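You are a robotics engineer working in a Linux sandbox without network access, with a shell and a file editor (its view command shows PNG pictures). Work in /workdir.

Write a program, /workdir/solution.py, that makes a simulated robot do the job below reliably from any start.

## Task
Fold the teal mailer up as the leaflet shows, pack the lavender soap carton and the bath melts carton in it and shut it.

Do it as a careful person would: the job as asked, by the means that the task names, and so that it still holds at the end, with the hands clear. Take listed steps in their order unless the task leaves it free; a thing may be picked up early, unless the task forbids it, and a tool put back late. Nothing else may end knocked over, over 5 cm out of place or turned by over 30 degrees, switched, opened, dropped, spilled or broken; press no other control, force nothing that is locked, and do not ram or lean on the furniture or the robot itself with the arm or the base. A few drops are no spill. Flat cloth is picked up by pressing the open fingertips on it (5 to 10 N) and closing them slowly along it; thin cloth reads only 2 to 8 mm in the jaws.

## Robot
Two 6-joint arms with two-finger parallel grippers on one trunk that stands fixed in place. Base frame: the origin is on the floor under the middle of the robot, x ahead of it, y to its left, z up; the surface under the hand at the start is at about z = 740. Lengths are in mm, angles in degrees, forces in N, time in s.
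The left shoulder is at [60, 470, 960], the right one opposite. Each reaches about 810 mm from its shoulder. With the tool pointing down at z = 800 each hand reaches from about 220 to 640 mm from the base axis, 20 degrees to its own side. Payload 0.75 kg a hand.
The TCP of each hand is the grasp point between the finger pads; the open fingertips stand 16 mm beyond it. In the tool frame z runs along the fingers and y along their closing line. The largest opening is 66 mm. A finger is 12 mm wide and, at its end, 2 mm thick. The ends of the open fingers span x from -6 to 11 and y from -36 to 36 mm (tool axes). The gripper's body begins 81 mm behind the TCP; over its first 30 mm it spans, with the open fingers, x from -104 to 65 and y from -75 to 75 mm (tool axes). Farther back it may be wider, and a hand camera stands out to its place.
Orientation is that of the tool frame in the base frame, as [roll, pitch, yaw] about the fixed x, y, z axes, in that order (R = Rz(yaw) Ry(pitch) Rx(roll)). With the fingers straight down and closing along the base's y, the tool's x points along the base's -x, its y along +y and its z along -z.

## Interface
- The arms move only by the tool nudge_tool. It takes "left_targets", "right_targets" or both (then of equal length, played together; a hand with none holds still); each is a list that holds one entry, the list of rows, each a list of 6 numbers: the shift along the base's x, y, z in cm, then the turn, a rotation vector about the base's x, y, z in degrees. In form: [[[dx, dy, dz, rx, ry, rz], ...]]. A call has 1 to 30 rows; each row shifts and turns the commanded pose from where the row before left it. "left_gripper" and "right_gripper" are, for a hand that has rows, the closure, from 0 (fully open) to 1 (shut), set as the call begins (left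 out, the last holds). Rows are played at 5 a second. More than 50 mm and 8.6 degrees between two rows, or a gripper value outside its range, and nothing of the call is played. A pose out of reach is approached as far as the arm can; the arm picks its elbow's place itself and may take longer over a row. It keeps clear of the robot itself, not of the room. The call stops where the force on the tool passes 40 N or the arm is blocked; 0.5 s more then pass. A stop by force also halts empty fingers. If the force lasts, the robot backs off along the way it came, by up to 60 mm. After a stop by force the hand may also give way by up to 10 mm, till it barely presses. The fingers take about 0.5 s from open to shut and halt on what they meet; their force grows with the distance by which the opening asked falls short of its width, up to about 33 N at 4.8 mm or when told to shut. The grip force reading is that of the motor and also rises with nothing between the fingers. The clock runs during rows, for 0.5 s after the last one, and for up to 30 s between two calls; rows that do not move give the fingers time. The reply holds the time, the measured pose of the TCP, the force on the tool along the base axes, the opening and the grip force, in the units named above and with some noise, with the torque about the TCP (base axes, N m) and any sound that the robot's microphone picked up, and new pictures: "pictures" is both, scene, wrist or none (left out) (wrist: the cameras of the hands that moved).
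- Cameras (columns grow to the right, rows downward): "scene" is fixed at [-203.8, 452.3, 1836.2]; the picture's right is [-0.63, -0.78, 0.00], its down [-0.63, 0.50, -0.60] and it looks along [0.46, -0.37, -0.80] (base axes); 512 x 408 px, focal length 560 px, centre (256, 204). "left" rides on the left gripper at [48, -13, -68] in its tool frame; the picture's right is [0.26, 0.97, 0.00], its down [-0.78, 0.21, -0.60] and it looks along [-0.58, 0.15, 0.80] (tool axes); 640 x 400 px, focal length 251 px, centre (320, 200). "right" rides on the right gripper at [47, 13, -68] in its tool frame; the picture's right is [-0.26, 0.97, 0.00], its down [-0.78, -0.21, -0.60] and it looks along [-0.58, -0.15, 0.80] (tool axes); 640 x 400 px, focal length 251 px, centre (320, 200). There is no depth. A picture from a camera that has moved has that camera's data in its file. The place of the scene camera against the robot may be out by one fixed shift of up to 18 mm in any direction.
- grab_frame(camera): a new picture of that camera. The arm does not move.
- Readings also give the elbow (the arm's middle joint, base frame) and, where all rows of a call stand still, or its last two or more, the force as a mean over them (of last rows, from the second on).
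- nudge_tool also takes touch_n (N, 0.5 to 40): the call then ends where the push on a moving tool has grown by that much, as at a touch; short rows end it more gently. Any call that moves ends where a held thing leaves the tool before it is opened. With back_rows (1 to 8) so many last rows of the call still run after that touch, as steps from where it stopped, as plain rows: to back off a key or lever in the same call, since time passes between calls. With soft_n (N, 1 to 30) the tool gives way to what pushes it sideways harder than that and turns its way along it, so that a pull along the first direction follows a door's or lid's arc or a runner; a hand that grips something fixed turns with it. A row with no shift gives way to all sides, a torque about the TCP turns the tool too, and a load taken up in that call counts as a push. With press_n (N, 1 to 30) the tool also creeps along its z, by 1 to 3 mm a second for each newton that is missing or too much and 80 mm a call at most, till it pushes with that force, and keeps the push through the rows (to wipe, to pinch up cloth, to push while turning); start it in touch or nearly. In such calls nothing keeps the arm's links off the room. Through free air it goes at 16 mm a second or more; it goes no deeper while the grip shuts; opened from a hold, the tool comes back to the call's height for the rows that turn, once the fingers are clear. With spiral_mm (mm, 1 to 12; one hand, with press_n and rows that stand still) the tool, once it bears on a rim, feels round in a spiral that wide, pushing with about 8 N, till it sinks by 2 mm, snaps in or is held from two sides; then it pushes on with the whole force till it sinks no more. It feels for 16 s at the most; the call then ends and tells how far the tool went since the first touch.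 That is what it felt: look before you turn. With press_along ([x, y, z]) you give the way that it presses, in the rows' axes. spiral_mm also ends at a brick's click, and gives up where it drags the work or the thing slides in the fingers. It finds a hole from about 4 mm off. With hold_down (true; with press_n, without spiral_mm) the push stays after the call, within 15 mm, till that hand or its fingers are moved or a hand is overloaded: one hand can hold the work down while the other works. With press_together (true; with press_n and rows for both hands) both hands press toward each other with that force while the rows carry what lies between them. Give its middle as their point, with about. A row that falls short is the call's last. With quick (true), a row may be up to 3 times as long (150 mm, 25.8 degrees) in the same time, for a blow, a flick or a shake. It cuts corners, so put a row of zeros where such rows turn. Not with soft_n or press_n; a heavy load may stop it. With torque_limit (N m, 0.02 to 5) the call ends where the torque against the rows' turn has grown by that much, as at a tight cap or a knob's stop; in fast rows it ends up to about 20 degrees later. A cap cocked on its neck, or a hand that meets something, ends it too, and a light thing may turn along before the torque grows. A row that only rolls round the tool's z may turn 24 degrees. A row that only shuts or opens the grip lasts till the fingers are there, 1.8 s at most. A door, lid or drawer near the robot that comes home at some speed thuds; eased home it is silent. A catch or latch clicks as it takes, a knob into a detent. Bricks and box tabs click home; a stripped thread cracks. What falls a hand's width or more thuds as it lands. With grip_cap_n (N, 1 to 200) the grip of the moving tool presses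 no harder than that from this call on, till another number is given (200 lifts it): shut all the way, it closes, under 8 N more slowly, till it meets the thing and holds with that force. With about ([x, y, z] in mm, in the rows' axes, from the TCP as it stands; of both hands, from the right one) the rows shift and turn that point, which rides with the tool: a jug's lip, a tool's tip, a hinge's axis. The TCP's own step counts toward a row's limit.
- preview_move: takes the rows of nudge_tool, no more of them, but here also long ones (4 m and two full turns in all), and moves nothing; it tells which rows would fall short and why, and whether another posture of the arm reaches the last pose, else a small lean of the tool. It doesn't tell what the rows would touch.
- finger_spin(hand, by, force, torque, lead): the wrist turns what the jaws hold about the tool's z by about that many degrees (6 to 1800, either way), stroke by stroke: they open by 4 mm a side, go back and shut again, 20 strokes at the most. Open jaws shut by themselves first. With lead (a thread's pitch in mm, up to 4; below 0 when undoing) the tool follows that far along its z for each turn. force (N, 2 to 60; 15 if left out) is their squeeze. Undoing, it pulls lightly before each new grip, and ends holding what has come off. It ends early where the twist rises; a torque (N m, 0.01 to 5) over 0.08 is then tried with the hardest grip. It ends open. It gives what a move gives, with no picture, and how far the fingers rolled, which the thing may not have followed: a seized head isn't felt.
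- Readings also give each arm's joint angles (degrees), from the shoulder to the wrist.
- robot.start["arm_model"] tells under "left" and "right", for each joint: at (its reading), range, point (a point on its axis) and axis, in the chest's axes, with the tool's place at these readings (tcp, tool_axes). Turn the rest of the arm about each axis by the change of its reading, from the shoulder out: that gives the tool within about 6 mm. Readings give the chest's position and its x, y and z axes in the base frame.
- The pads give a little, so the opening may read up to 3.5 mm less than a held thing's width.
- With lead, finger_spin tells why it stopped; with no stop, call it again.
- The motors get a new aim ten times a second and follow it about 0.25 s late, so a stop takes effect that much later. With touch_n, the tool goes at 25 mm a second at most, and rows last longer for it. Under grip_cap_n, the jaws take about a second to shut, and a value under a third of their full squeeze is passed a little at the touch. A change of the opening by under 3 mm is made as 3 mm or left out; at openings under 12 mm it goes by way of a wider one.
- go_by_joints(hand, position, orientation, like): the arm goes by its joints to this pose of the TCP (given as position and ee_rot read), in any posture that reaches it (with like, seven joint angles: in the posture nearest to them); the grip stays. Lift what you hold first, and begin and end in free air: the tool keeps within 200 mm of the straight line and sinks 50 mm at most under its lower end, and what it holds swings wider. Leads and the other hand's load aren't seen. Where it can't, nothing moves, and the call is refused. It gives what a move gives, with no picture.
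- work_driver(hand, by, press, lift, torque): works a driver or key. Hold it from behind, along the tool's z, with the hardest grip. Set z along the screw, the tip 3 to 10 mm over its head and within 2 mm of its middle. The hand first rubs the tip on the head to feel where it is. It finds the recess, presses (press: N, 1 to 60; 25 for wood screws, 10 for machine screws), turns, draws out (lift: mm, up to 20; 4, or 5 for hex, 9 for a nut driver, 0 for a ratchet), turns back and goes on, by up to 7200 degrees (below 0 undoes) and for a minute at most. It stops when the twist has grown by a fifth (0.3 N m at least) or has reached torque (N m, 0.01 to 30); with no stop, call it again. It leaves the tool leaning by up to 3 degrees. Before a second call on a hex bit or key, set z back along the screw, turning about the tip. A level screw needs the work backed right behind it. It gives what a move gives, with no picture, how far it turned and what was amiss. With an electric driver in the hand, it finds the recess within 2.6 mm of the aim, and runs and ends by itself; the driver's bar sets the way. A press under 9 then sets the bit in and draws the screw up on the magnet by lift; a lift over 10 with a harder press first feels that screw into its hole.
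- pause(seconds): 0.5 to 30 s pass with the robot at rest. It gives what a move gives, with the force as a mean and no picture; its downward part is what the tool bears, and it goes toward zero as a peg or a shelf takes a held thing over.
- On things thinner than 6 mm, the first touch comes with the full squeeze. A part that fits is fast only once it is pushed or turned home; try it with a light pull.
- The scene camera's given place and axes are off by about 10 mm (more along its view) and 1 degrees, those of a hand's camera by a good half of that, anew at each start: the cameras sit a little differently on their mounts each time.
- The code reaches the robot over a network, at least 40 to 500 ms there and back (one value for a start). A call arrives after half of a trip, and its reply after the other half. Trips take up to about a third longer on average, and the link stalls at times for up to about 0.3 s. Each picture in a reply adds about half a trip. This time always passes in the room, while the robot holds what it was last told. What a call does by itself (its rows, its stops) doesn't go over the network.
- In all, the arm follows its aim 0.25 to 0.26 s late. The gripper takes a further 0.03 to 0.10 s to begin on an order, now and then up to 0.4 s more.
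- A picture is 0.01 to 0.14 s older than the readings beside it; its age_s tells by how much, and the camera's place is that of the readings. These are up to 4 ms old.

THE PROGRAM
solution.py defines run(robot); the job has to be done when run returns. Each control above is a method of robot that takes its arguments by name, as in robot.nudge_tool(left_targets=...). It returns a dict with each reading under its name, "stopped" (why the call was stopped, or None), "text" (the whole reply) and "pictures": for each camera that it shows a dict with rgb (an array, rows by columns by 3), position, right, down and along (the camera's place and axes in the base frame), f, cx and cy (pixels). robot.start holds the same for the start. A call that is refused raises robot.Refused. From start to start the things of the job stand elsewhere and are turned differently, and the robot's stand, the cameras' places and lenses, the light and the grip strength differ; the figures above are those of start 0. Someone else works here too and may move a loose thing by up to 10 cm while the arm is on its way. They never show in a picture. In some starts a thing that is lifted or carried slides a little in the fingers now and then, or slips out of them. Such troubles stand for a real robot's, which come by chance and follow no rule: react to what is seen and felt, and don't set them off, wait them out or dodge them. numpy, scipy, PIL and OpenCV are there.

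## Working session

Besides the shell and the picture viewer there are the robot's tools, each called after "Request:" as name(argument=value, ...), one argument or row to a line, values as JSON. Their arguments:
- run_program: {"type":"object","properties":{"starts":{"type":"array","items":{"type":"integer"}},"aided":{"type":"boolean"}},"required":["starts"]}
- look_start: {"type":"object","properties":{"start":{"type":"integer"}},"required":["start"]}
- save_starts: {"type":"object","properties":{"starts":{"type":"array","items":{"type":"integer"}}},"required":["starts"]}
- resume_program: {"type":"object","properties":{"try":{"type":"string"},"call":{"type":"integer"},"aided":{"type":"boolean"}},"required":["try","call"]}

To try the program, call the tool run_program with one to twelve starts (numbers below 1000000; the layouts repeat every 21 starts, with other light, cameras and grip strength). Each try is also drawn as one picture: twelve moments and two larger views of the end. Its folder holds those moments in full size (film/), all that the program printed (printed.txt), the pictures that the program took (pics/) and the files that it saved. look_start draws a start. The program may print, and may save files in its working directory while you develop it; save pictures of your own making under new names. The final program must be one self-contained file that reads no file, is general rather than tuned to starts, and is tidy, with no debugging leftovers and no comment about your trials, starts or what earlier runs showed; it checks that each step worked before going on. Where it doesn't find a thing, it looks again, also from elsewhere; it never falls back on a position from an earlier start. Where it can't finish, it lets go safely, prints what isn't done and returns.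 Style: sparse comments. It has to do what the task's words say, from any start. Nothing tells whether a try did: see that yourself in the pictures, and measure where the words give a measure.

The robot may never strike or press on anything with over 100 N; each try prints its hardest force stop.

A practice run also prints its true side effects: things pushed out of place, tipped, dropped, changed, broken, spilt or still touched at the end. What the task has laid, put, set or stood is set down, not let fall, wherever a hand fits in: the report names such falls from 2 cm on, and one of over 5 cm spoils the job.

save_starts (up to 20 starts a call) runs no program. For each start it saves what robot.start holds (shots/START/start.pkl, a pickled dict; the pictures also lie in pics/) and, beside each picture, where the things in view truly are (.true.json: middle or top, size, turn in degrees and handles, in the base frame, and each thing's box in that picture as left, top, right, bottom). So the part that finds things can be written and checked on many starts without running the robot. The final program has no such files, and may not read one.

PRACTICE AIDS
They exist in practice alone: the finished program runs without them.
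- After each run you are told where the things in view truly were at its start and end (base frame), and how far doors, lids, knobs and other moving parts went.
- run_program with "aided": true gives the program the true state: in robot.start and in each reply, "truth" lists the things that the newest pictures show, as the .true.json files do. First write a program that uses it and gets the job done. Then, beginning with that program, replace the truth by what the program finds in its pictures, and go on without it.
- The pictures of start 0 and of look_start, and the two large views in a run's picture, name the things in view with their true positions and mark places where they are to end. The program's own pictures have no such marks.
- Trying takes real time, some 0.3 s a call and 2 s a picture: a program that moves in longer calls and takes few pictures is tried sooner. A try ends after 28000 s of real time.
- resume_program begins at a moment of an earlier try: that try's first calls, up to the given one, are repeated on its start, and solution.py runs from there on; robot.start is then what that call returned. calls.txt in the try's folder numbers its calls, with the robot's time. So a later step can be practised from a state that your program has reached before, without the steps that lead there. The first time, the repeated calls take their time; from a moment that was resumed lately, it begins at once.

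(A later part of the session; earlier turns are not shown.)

View /workdir/tmp/a.png

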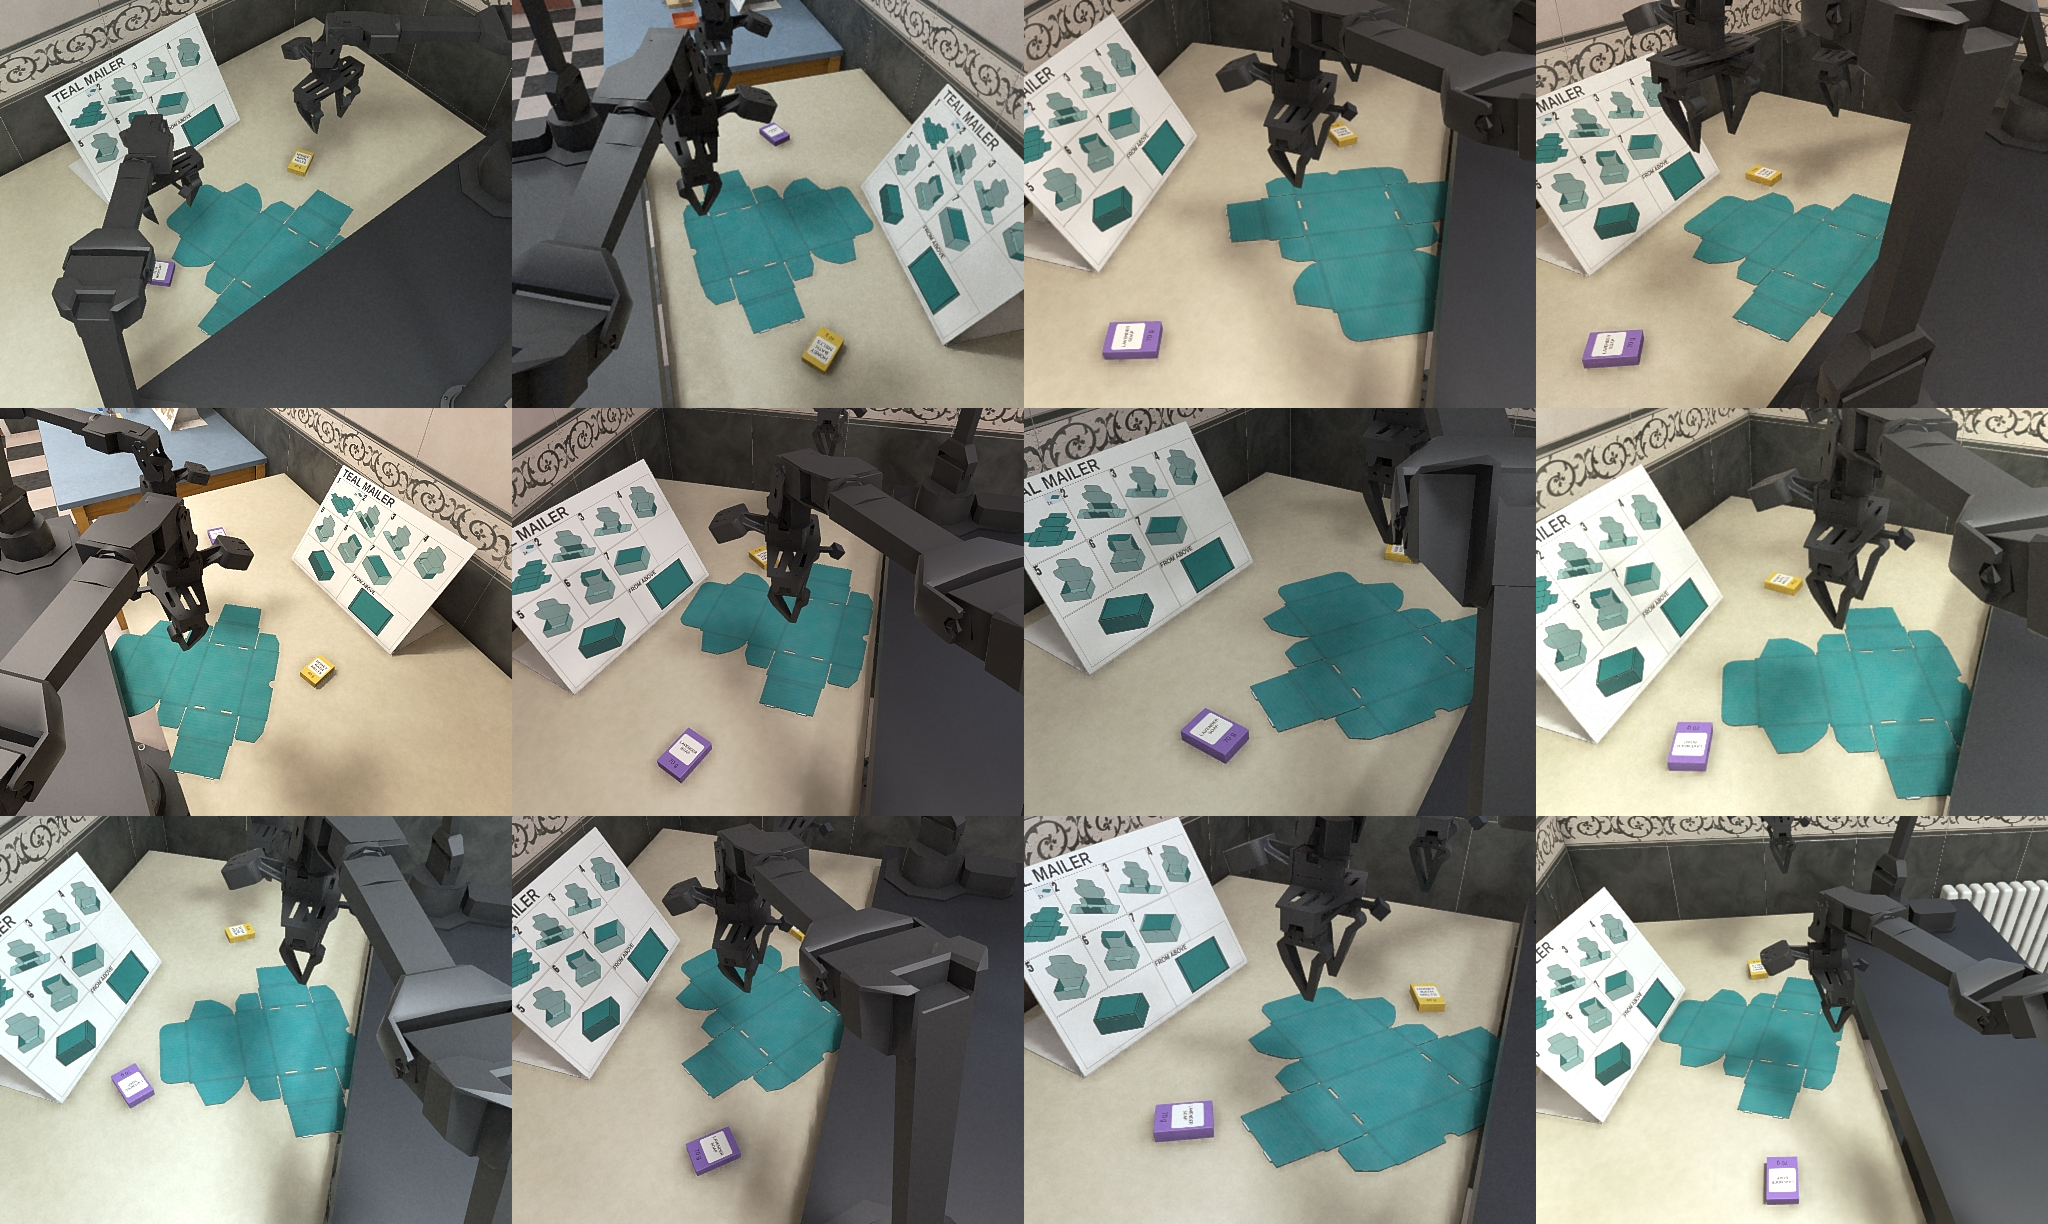

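View /workdir/tmp/b.png

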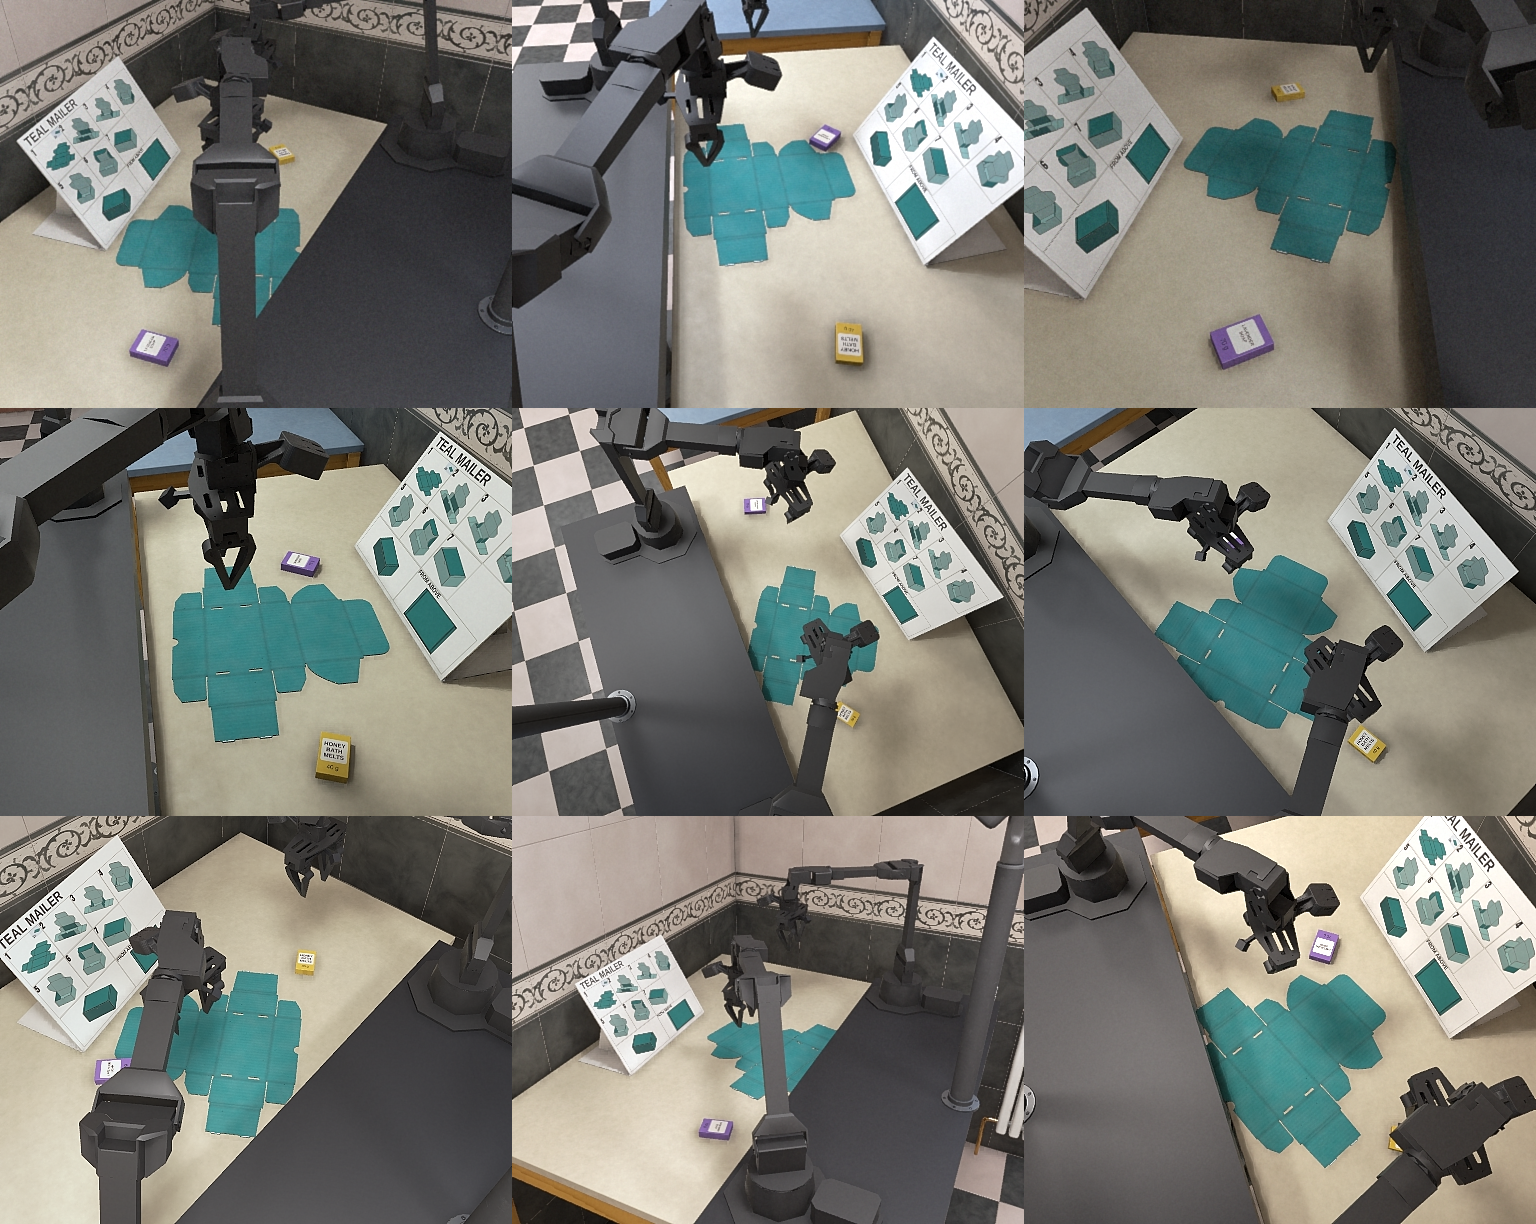

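View /workdir/tmp/c.png

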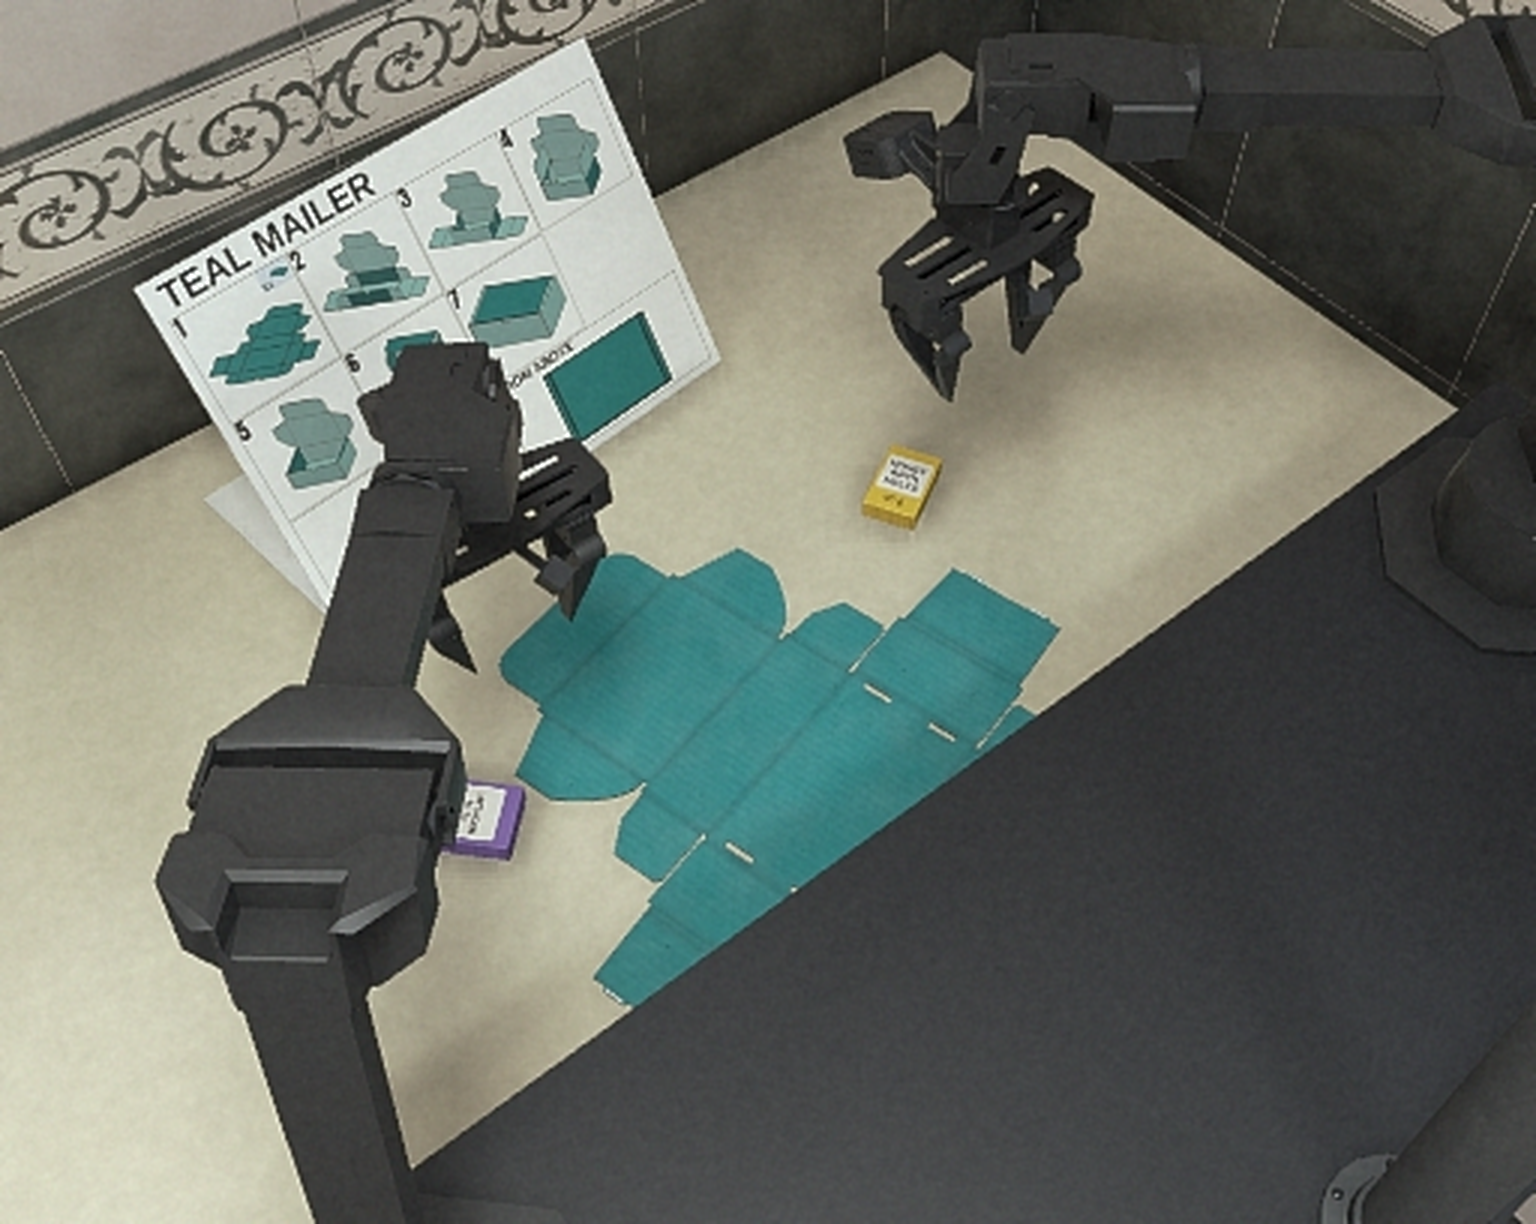

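```bash
cd /workdir; cat > tmp/geo.py <<'E'
import json,numpy as np,collections,glob
acc=collections.defaultdict(list)
for i in range(21):
    T={}
    for c in ['scene','left','right']:
        for x in json.load(open(f'shots/{i}/pics/000_{c}.true.json'))['things']: T[x['name']]=x
    m=T['teal mailer']; c=np.array(m['centre']); 
    a=np.radians(m['yaw'])
    if 'teal mailer lid' in T and 'teal mailer tuck flap' in T:
        v=np.array(T['teal mailer tuck flap']['centre'])-c; a=np.arctan2(v[1],v[0])-np.pi/2
    R=np.array([[np.cos(a),np.sin(a),0],[-np.sin(a),np.cos(a),0],[0,0,1]])
    for n,x in T.items():
        if 'pivot' in x:
            acc[n].append(np.r_[R@(x['centre']-c),R@(x['pivot']-c),R@x['axis'],R@(x['handles'][0]-c) if 'handles' in x else [0,0,0],x['now'],x['shut_open']])
        elif not n.startswith(('teal','lav','bath')): print(i,x)
np.set_printoptions(precision=1,suppress=True,linewidth=200)
for n,v in sorted(acc.items()): print(f'{n[12:]:18}',len(v),np.mean(v,0), np.max(np.std(v,0)))
E
python3 tmp/geo.py
python3 -c "
import pickle,numpy as np
for i in range(21):
    d=pickle.load(open(f'shots/{i}/start.pkl','rb'))
    print(i,d['left_position'],d['right_position'],d['chest position'],d['pictures']['scene']['position'],d['pictures']['scene']['f'],d['pictures']['left']['f'],d['pictures']['right']['f'],d['arm_model']['left']['point'][1],d['arm_model']['right']['point'][1])
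"
python3 -c "import mujoco" ; python3 -c "import matplotlib; print('mpl')"; python3 -c "import cv2,scipy; print(cv2.__version__,scipy.__version__)"; which gcc g++ cc
```

```text
back wall          21 [-0.  88.   0.  -0.  56.2  0.   1.  -0.   0.   0.   0.   0.   0.  90.   0. ] 0.5432036208946114
front wall         12 [ -0.1 -87.7   0.   -0.  -56.5   0.   -1.    0.    0.    0.    0.    0.    0.   90.    0. ] 0.4464162598405189
left back ear      18 [-115.    86.6    0.1  -89.9   88.9    0.1    0.     1.     0.  -134.4   82.8    0.1    0.    90.     0. ] 0.6023500851425743
left front ear     17 [-115.   -86.6    0.   -90.1  -88.7    0.     0.     1.     0.  -134.6  -82.6    0.     0.    90.     0. ] 0.7018368022185305
left inner wall    19 [-194.1    0.1    0.  -163.2    0.     0.    -0.     1.     0.  -217.5    0.1    0.     0.    90.     0. ] 0.9195266351155608
left lid wing      10 [-105.2  174.6    0.   -82.1  172.9    0.1   -0.     1.     0.  -128.1  186.2    0.     0.    90.     0. ] 0.7023774735145999
left outer wall    19 [-125.     0.1    0.   -93.3    0.1    0.     0.     1.     0.     0.     0.     0.     0.    90.     0. ] 0.5417631995760835
left wall top      18 [-159.8    0.1    0.  -156.3   -0.     0.     0.     1.     0.     0.     0.     0.     0.    90.     0. ] 0.7630792932961907
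lid                13 [  0.  174.5   0.    0.1 119.5   0.    1.    0.    0.    0.    0.    0.    0.   90.    0. ] 0.6910396965018797
right back ear     18 [115.1  86.5   0.   90.   88.5   0.   -0.   -1.    0.  134.6  82.5   0.    0.   90.    0. ] 0.5671694693022289
right front ear    13 [114.9 -86.9   0.   89.9 -88.9   0.   -0.   -1.    0.  134.3 -83.    0.    0.   90.    0. ] 0.7000414931223112
right inner wall   17 [194.1  -0.2   0.  163.   -0.1   0.    0.   -1.    0.  217.3  -0.2   0.    0.   90.    0. ] 0.9564526167818731
right lid wing     11 [105.5 174.6   0.   82.4 172.5   0.   -0.   -1.    0.  128.4 186.    0.    0.   90.    0. ] 0.8804479205798511
right outer wall   21 [124.9  -0.2   0.   93.3  -0.1   0.   -0.   -1.    0.    0.    0.    0.    0.   90.    0. ] 0.6236745361506446
right wall top     20 [159.8  -0.2   0.  156.2  -0.1   0.   -0.   -1.    0.    0.    0.    0.    0.   90.    0. ] 0.7703942684551021
tuck flap          4 [  0.  257.    0.    0.1 229.2   0.    1.    0.    0.   -0.1 277.    0.    0.   90.    0. ] 0.44569935215289547
0 [368.6, 195.8, 983.1] [324.0, -140.3, 1038.9] [-0.0, 0.1, 960.0] [-203.8  452.3 1836.2] 560.5 251.0 251.0 [60.0, 470.0, 0.0] [60.0, -470.0, 0.0]
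1 [371.8, 298.8, 1020.4] [286.0, -31.5, 1056.2] [-0.1, -0.0, 960.0] [ 273.9 -456.2 1479.3] 421.1 251.0 251.0 [60.0, 470.0, 0.0] [60.0, -470.0, 0.0]
2 [389.1, 149.9, 978.0] [378.5, -174.2, 968.5] [0.1, 0.0, 960.1] [ 255.5  685.5 1387.3] 527.3 251.0 251.0 [60.0, 470.0, 0.0] [60.0, -470.0, 0.0]
3 [343.2, 322.2, 1072.2] [346.7, -56.1, 986.6] [-0.1, -0.0, 959.8] [ -44.9  780.2 1342.8] 531.0 251.0 251.0 [60.0, 470.0, 0.0] [60.0, -470.0, 0.0]
4 [378.8, 176.3, 985.5] [315.4, -159.8, 1039.6] [-0.1, 0.0, 959.8] [ 256.9 -540.2 1479.7] 373.0 251.0 251.0 [60.0, 470.0, 0.0] [60.0, -470.0, 0.0]
5 [330.0, 126.1, 994.7] [337.2, -247.1, 1062.8] [-0.1, -0.1, 960.0] [ 246.5  608.5 1448.5] 445.9 251.0 251.0 [60.0, 470.0, 0.0] [60.0, -470.0, 0.0]
6 [286.5, 38.9, 1060.5] [447.8, -357.1, 972.6] [0.0, -0.1, 959.7] [ 126.6  558.8 1310.8] 560.5 251.0 251.0 [60.0, 470.0, 0.0] [60.0, -470.0, 0.0]
7 [336.4, 109.3, 1011.7] [408.0, -238.9, 1013.3] [0.1, -0.0, 960.1] [ 185.7  617.9 1361.7] 540.1 251.0 251.0 [60.0, 470.0, 0.0] [60.0, -470.0, 0.0]
8 [277.5, 82.4, 1065.1] [424.9, -307.2, 969.4] [0.0, 0.2, 960.0] [ 228.7  538.9 1470.6] 436.8 251.0 251.0 [60.0, 470.0, 0.0] [60.0, -470.0, 0.0]
9 [331.9, 120.5, 976.9] [324.9, -137.4, 1008.4] [-0.0, 0.0, 960.1] [ 174.8  609.4 1452.8] 458.6 251.0 251.0 [60.0, 470.0, 0.0] [60.0, -470.0, 0.0]
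10 [384.6, 163.3, 976.6] [327.6, -131.6, 1006.3] [0.0, 0.0, 960.1] [ 205.6  685.4 1296.7] 560.5 251.0 251.0 [60.0, 470.0, 0.0] [60.0, -470.0, 0.0]
11 [287.7, -6.6, 941.7] [333.8, -387.2, 1059.4] [-0.1, 0.0, 960.0] [ 441.   593.9 1428.6] 455.0 251.0 251.0 [60.0, 470.0, 0.0] [60.0, -470.0, 0.0]
12 [278.0, 80.9, 1057.3] [436.7, -297.1, 982.7] [-0.1, -0.3, 960.1] [-111.5  793.7 1629.2] 560.5 251.0 251.0 [60.0, 470.0, 0.0] [60.0, -470.0, 0.0]
13 [396.0, 368.3, 1034.6] [283.9, -48.9, 1052.5] [0.1, -0.1, 960.1] [ 307.2 -541.2 1491.5] 428.7 251.0 251.0 [60.0, 470.0, 0.0] [60.0, -470.0, 0.0]
14 [288.6, 16.0, 1071.3] [324.7, -263.5, 1062.2] [-0.2, 0.0, 959.9] [ 341.8  633.  1369.6] 494.8 251.0 251.0 [60.0, 470.0, 0.0] [60.0, -470.0, 0.0]
15 [326.0, 714.4, 972.6] [310.6, -168.6, 1059.9] [0.0, 0.1, 959.9] [ 250.1 -620.4 1396. ] 470.8 251.0 251.0 [60.0, 470.0, 0.0] [60.0, -470.0, 0.0]
16 [396.5, 296.0, 1041.3] [342.5, -81.0, 992.1] [-0.1, -0.2, 959.9] [ 195.7  -82.7 1771.8] 317.5 251.0 251.0 [60.0, 470.0, 0.0] [60.0, -470.0, 0.0]
17 [351.2, 37.7, 1019.5] [334.2, -309.4, 1016.8] [0.0, 0.1, 960.0] [  73.6 -428.4 1971.9] 560.5 251.0 251.0 [60.0, 470.0, 0.0] [60.0, -470.0, 0.0]
18 [349.0, 52.5, 1015.6] [373.7, -328.4, 1067.5] [-0.1, -0.0, 960.0] [-122.2  446.2 1773.7] 560.5 251.0 251.0 [60.0, 470.0, 0.0] [60.0, -470.0, 0.0]
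19 [346.9, 61.3, 967.4] [366.8, -282.5, 1050.0] [-0.1, -0.0, 960.2] [-261.8 1206.7 1693. ] 560.5 251.0 251.0 [60.0, 470.0, 0.0] [60.0, -470.0, 0.0]
20 [347.5, 61.9, 990.1] [463.7, -317.4, 1004.6] [0.0, -0.1, 959.9] [ 246.2 -336.9 1707.3] 454.5 251.0 251.0 [60.0, 470.0, 0.0] [60.0, -470.0, 0.0]
4.12.0 1.16.1Traceback (most recent call last):
  File "<string>", line 1, in <module>
    import matplotlib; print('mpl')
    ^^^^^^^^^^^^^^^^^
ModuleNotFoundError: No module named 'matplotlib'
which: no gcc in (/usr/local/sbin:/usr/local/bin:/usr/sbin:/usr/bin:/sbin:/bin)
which: no g++ in (/usr/local/sbin:/usr/local/bin:/usr/sbin:/usr/bin:/sbin:/bin)
which: no cc in (/usr/local/sbin:/usr/local/bin:/usr/sbin:/usr/bin:/sbin:/bin)
```

```bash
cd /workdir; python3 -c "
from PIL import Image
W=Image.new('RGB',(1800,1400))
W.paste(Image.open('shots/6/pics/000_scene.png').crop((0,0,250,280)).resize((1000,1120),Image.LANCZOS),(0,0))
W.paste(Image.open('shots/15/pics/000_scene.png').crop((340,0,512,280)).resize((800,1302),Image.LANCZOS),(1000,0))
W.save('tmp/c.png')"
```

```text
(no output)
```

View /workdir/tmp/c.png

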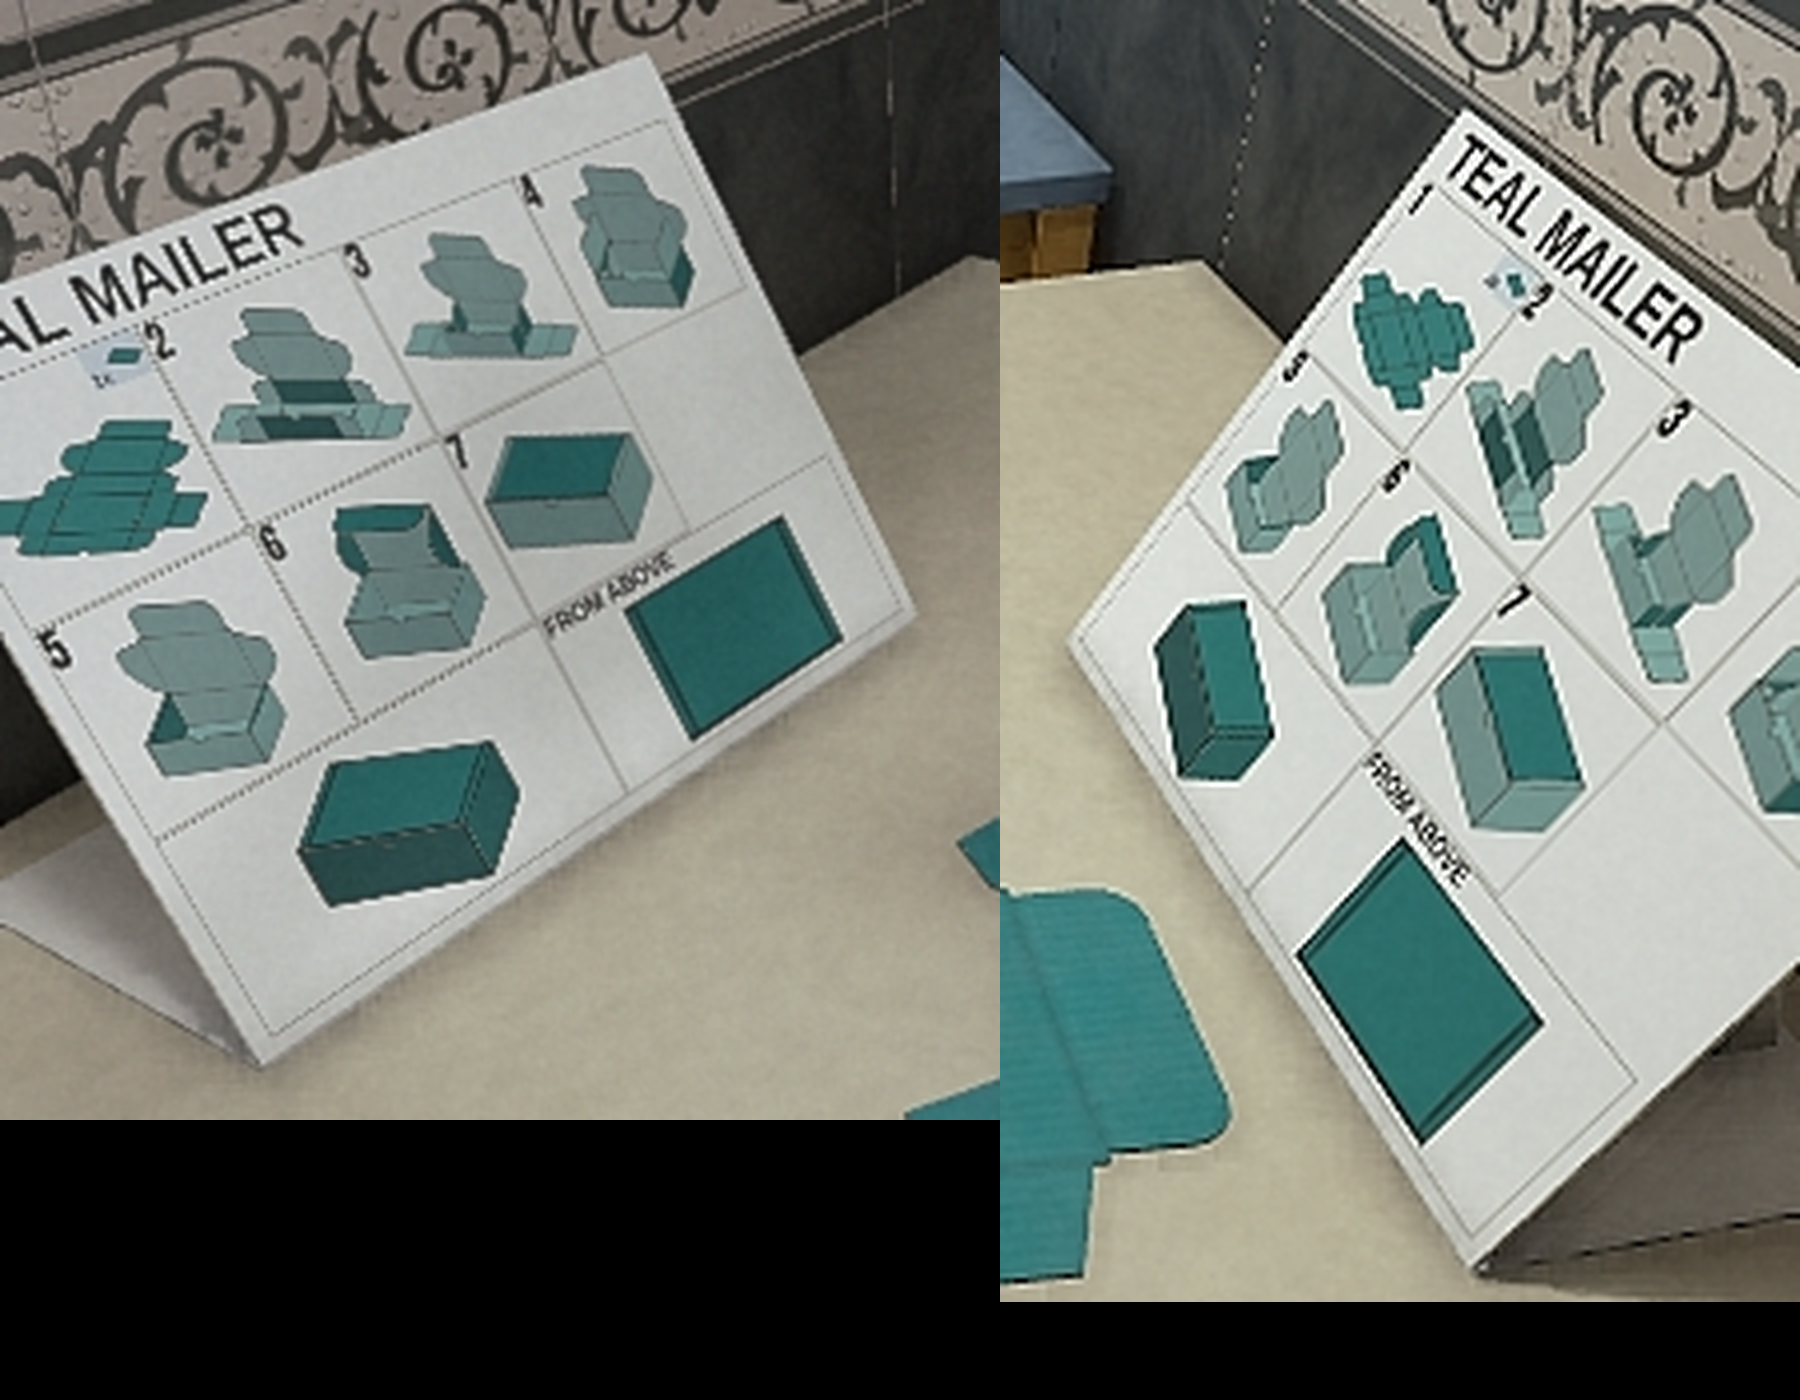

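```bash
cd /workdir; python3 -c "import mujoco; print(mujoco.__version__)"; python3 -c "import numba" ; python3 -c "import numpy; print(numpy.__version__)"
cat > solution.py <<'E'
import numpy as np, json
def run(robot):
    print([a for a in dir(robot) if not a.startswith('_')])
    print(robot.start.keys())
    print(json.dumps(robot.start['truth'])[:600])
    def show(r):
        print(r['time'],r['stopped'],r['right_position'],r['right_ee_rot'],r['right_force'],r['right_gripper_width'])
    show(robot.start)
    for i in range(3):
        r=robot.nudge_tool(right_targets=[[[0,0,0,0,0,0]]]); show(r)
    print(r['text']); print(r.keys())
    for i in range(6):
        r=robot.nudge_tool(right_targets=[[[0.2,0,0,0,0,0]]]); show(r)
    for i in range(6):
        r=robot.nudge_tool(right_targets=[[[-0.2,0,0,0,0,0]]]); show(r)
    for i in range(6):
        r=robot.nudge_tool(right_targets=[[[0,0,-0.2,0,0,0]]]); show(r)
    for i in range(6):
        r=robot.nudge_tool(right_targets=[[[0,0,0.2,0,0,0]]]); show(r)
    r=robot.nudge_tool(right_targets=[[[0,0,-2,0,0,0]]*5],right_gripper=1,pictures='both'); show(r)
    print(r['text'])
    r=robot.preview_move(right_targets=[[[0,0,-10,0,0,0],[0,0,0,0,60,0],[0,0,0,0,-120,0]]]); print(r)
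    r=robot.nudge_tool(right_targets=[[[0,0,-1,0,0,0]]*20],touch_n=5,pictures='both'); show(r)
    print(r['text'])
    r=robot.nudge_tool(right_targets=[[[0,0,0,0,0,0]]*2]); show(r)
    for i in range(6):
        r=robot.nudge_tool(right_targets=[[[0,0,-0.3,0,0,0]]]); show(r)
    r=robot.nudge_tool(right_targets=[[[0,0,2,0,0,0]]*5]); show(r)
    r=robot.grab_frame(camera='left'); print(r.keys()); print(r['text'])
    print(json.dumps(r.get('truth'))[:3000])
E
```

```text
3.10.0
2.3.5Traceback (most recent call last):
  File "<string>", line 1, in <module>
    import numba
ModuleNotFoundError: No module named 'numba'
```

Request:
run_program(
  starts=[3],
  aided=true,
)

```text
start 3: the program ran to its end; ended at 45 s after 39 calls; force stops 0; side effects: none; picture: runs/003_start3/film.png
truly, at the start (base frame, mm): teal mailer middle [303.0, 68.0, 741.0], turned -90.0 degrees; lavender soap carton middle [456.0, 439.0, 749.0], turned -54.0 degrees; teal mailer inside top [307.0, 68.0, 743.0], turned -90.0 degrees; bath melts carton middle [558.0, -111.0, 749.0], turned 90.0 degrees; teal mailer right back ear middle [390.0, -47.0, 741.0], turned to 0.0 degrees (shut 90.0, open 0.0); teal mailer right outer wall middle [303.0, -57.0, 741.0], turned to -0.0 degrees (shut 90.0, open 0.0); teal mailer right wall top middle [303.0, -92.0, 741.0], turned to 0.0 degrees (shut 90.0, open 0.0); teal mailer right inner wall middle [303.0, -126.0, 741.0], turned to 0.0 degrees (shut 90.0, open 0.0); teal mailer right lid wing middle [478.0, -37.0, 741.0], turned to 0.0 degrees (shut 90.0, open 0.0); teal mailer back wall middle [391.0, 68.0, 741.0], turned to -0.0 degrees (shut 90.0, open 0.0); teal mailer right front ear middle [216.0, -47.0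, 741.0], turned to -0.0 degrees (shut 90.0, open 0.0); teal mailer lid middle [477.0, 68.0, 741.0], turned to -0.0 degrees (shut 90.0, open 0.0); teal mailer front wall middle [215.0, 68.0, 741.0], turned to 0.0 degrees (shut 90.0, open 0.0); teal mailer left inner wall middle [303.0, 262.0, 741.0], turned to 0.0 degrees (shut 90.0, open 0.0); teal mailer left wall top middle [303.0, 228.0, 741.0], turned to 0.0 degrees (shut 90.0, open 0.0); teal mailer left back ear middle [389.0, 183.0, 741.0], turned to 0.0 degrees (shut 90.0, open 0.0)
truly, at the end (base frame, mm): teal mailer middle [305.0, 70.0, 742.0], turned -90.0 degrees; lavender soap carton middle [456.0, 439.0, 749.0], turned -54.0 degrees; teal mailer inside top [309.0, 70.0, 743.0], turned -90.0 degrees; bath melts carton middle [558.0, -111.0, 749.0], turned 90.0 degrees; teal mailer right outer wall middle [305.0, -55.0, 742.0], turned to -0.0 degrees (shut 90.0, open 0.0); teal mailer right back ear middle [391.0, -44.0, 742.0], turned to 0.0 degrees (shut 90.0, open 0.0); teal mailer right wall top middle [305.0, -89.0, 742.0], turned to 0.2 degrees (shut 90.0, open 0.0); teal mailer right inner wall middle [305.0, -124.0, 742.0], turned to -0.0 degrees (shut 90.0, open 0.0); teal mailer right front ear middle [218.0, -45.0, 742.0], turned to 0.0 degrees (shut 90.0, open 0.0); teal mailer right lid wing middle [480.0, -35.0, 742.0], turned to 0.0 degrees (shut 90.0, open 0.0); teal mailer back wall middle [393.0, 71.0, 742.0], turned to -0.0 degrees (shut 90.0, open 0.0); teal mailer front wall middle [217.0, 70.0, 742.0], turned to 0.0 degrees (shut 90.0, open 0.0); teal mailer lid middle [479.0, 71.0, 742.0], turned to -0.0 degrees (shut 90.0, open 0.0); teal mailer tuck flap middle [562.0, 71.0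, 741.0], turned to -0.0 degrees (shut 90.0, open 0.0); teal mailer left back ear middle [391.0, 186.0, 742.0], turned to 0.0 degrees (shut 90.0, open 0.0); teal mailer left outer wall middle [304.0, 195.0, 742.0], turned to 0.0 degrees (shut 90.0, open 0.0)
truly, parts that move: teal mailer right back ear turns from 90 (shut) to 0 (open) degrees: 0 at the start, 0 to 0 on the way, 0 at the end; teal mailer right outer wall turns from 90 (shut) to 0 (open) degrees: -0 at the start, -0 to -0 on the way, -0 at the end; teal mailer right wall top turns from 90 (shut) to 0 (open) degrees: 0 at the start, 0 to 0.2 on the way, 0.2 at the end; teal mailer right inner wall turns from 90 (shut) to 0 (open) degrees: 0 at the start, 0 to 0 on the way, -0 at the end; teal mailer right lid wing turns from 90 (shut) to 0 (open) degrees: 0 at the start, 0 to 0 on the way, 0 at the end; teal mailer back wall turns from 90 (shut) to 0 (open) degrees: -0 at the start, -0 to -0 on the way, -0 at the end; teal mailer right front ear turns from 90 (shut) to 0 (open) degrees: -0 at the start, -0 to -0 on the way, 0 at the end; teal mailer lid turns from 90 (shut) to 0 (open) degrees: -0 at the start, -0 to -0 on the way, -0 at the end
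0, 18.0], "yaw": 90.0, "tilt": 0, "foot_top_z": [740.0, 758.0]}, {"name": "teal mailer right outer wall", "centre": [305.0, -55.0, 742.0], "moves": "turns", "axis": [-1.0, 0.0, 0.0], "pivot": [305.0, -23.0, 742.0], "now": -0.0, "shut_open": [90.0, 0.0]}, {"name": "teal mailer right back ear", "centre": [391.0, -44.0, 742.0], "handles": [[388.0, -64.0, 742.0]], "moves": "turns", "axis": [-1.0, 0.0, 0.0], "pivot": [394.0, -19.0, 742.0], "now": 0.0, "shut_open": [90.0, 0.0]}, {"name": "teal mailer right wall top", "centre": [305.0, -89.0, 742.0], "moves": "turns", "axis": [-1.0, 0.0, 0.0], "pivot": [305.0, -86.0, 742.0], "now": 0.2, "shut_open": [90.0, 0.0]}, {"name": "teal mailer right inner wall", "centre": [305.0, -124.0, 742.0], "handles": [[305.0, -147.0, 742.0]], "moves": "turns", "axis": [-1.0, 0.0, 0.0], "pivot": [305.0, -93.0, 742.0], "now": -0.0, "shut_open": [90.0, 0.0]}, {"name": "teal mailer right front ear", "centre": [218.0, -45.0, 742.0], "handles": [[222.0, -64.0, 742.0]], "moves": "turns", "axis": [-1.0, 0.0, 0.0], "pivot": [216.0, -20.0, 742.0], "now": 0.0, "shut_open": [90.0, 0.0]}, {"name": "teal mailer right lid wing", "centre": [480.0, -35.0, 742.0], "handles": [[491.0, -57.0, 742.0]], "moves": "turns", "axis": [-1.0, 0.0, 0.0], "pivot": [478.0, -11.0, 742.0], "now": 0.0, "shut_open": [90.0, 0.0]}, {"name": "teal mailer back wall", "centre": [393.0, 71.0, 742.0], "moves": "turns", "axis": [0.0, -1.0, 0.0], "pivot": [361.0, 71.0, 742.0], "now": -0.0, "shut_open": [90.0, 0.0]}, {"name": "teal mailer front wall", "centre": [217.0, 70.0, 742.0], "moves": "turns", "axis": [0.0, 1.0, 0.0], "pivot": [248.0, 70.0, 741.0], "now": 0.0, "shut_open": [90.0, 0.0]}, {"name": "teal mailer lid", "centre": [479.0, 71.0, 742.0], "moves": "turns", "axis": [0.0, -1.0, 0.0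], "pivot": [424.0, 71.0, 742.0], "now": -0.0, "shut_open": [90.0, 0.0]}, {"name": "teal mailer tuck flap", "centre": [562.0, 71.0, 741.0], "handles": [[582.0, 71.0, 741.0]], "moves": "turns", "axis": [0.0, -1.0, 0.0], "pivot": [534.0, 71.0, 742.0], "now": -0.0, "shut_open": [90.0, 0.0]}, {"name": "teal mailer left back ear", "centre": [391.0, 186.0, 742.0], "handles": [[387.0, 205.0, 742.0]], "moves": "turns", "axis": [1.0, 0.0, 0.0], "pivot": [393.0, 160.0, 742.0], "now": 0.0, "shut_open": [90.0, 0.0]}, {"name": "teal mailer left outer wall", "centre": [304.0, 195.0, 742.0], "moves": "turns", "axis": [1.0, 0.0, 0.0], "pivot": [304.0, 164.0, 742.0], "now": 0.0, "shut_open": [90.0, 0.0]}]
```

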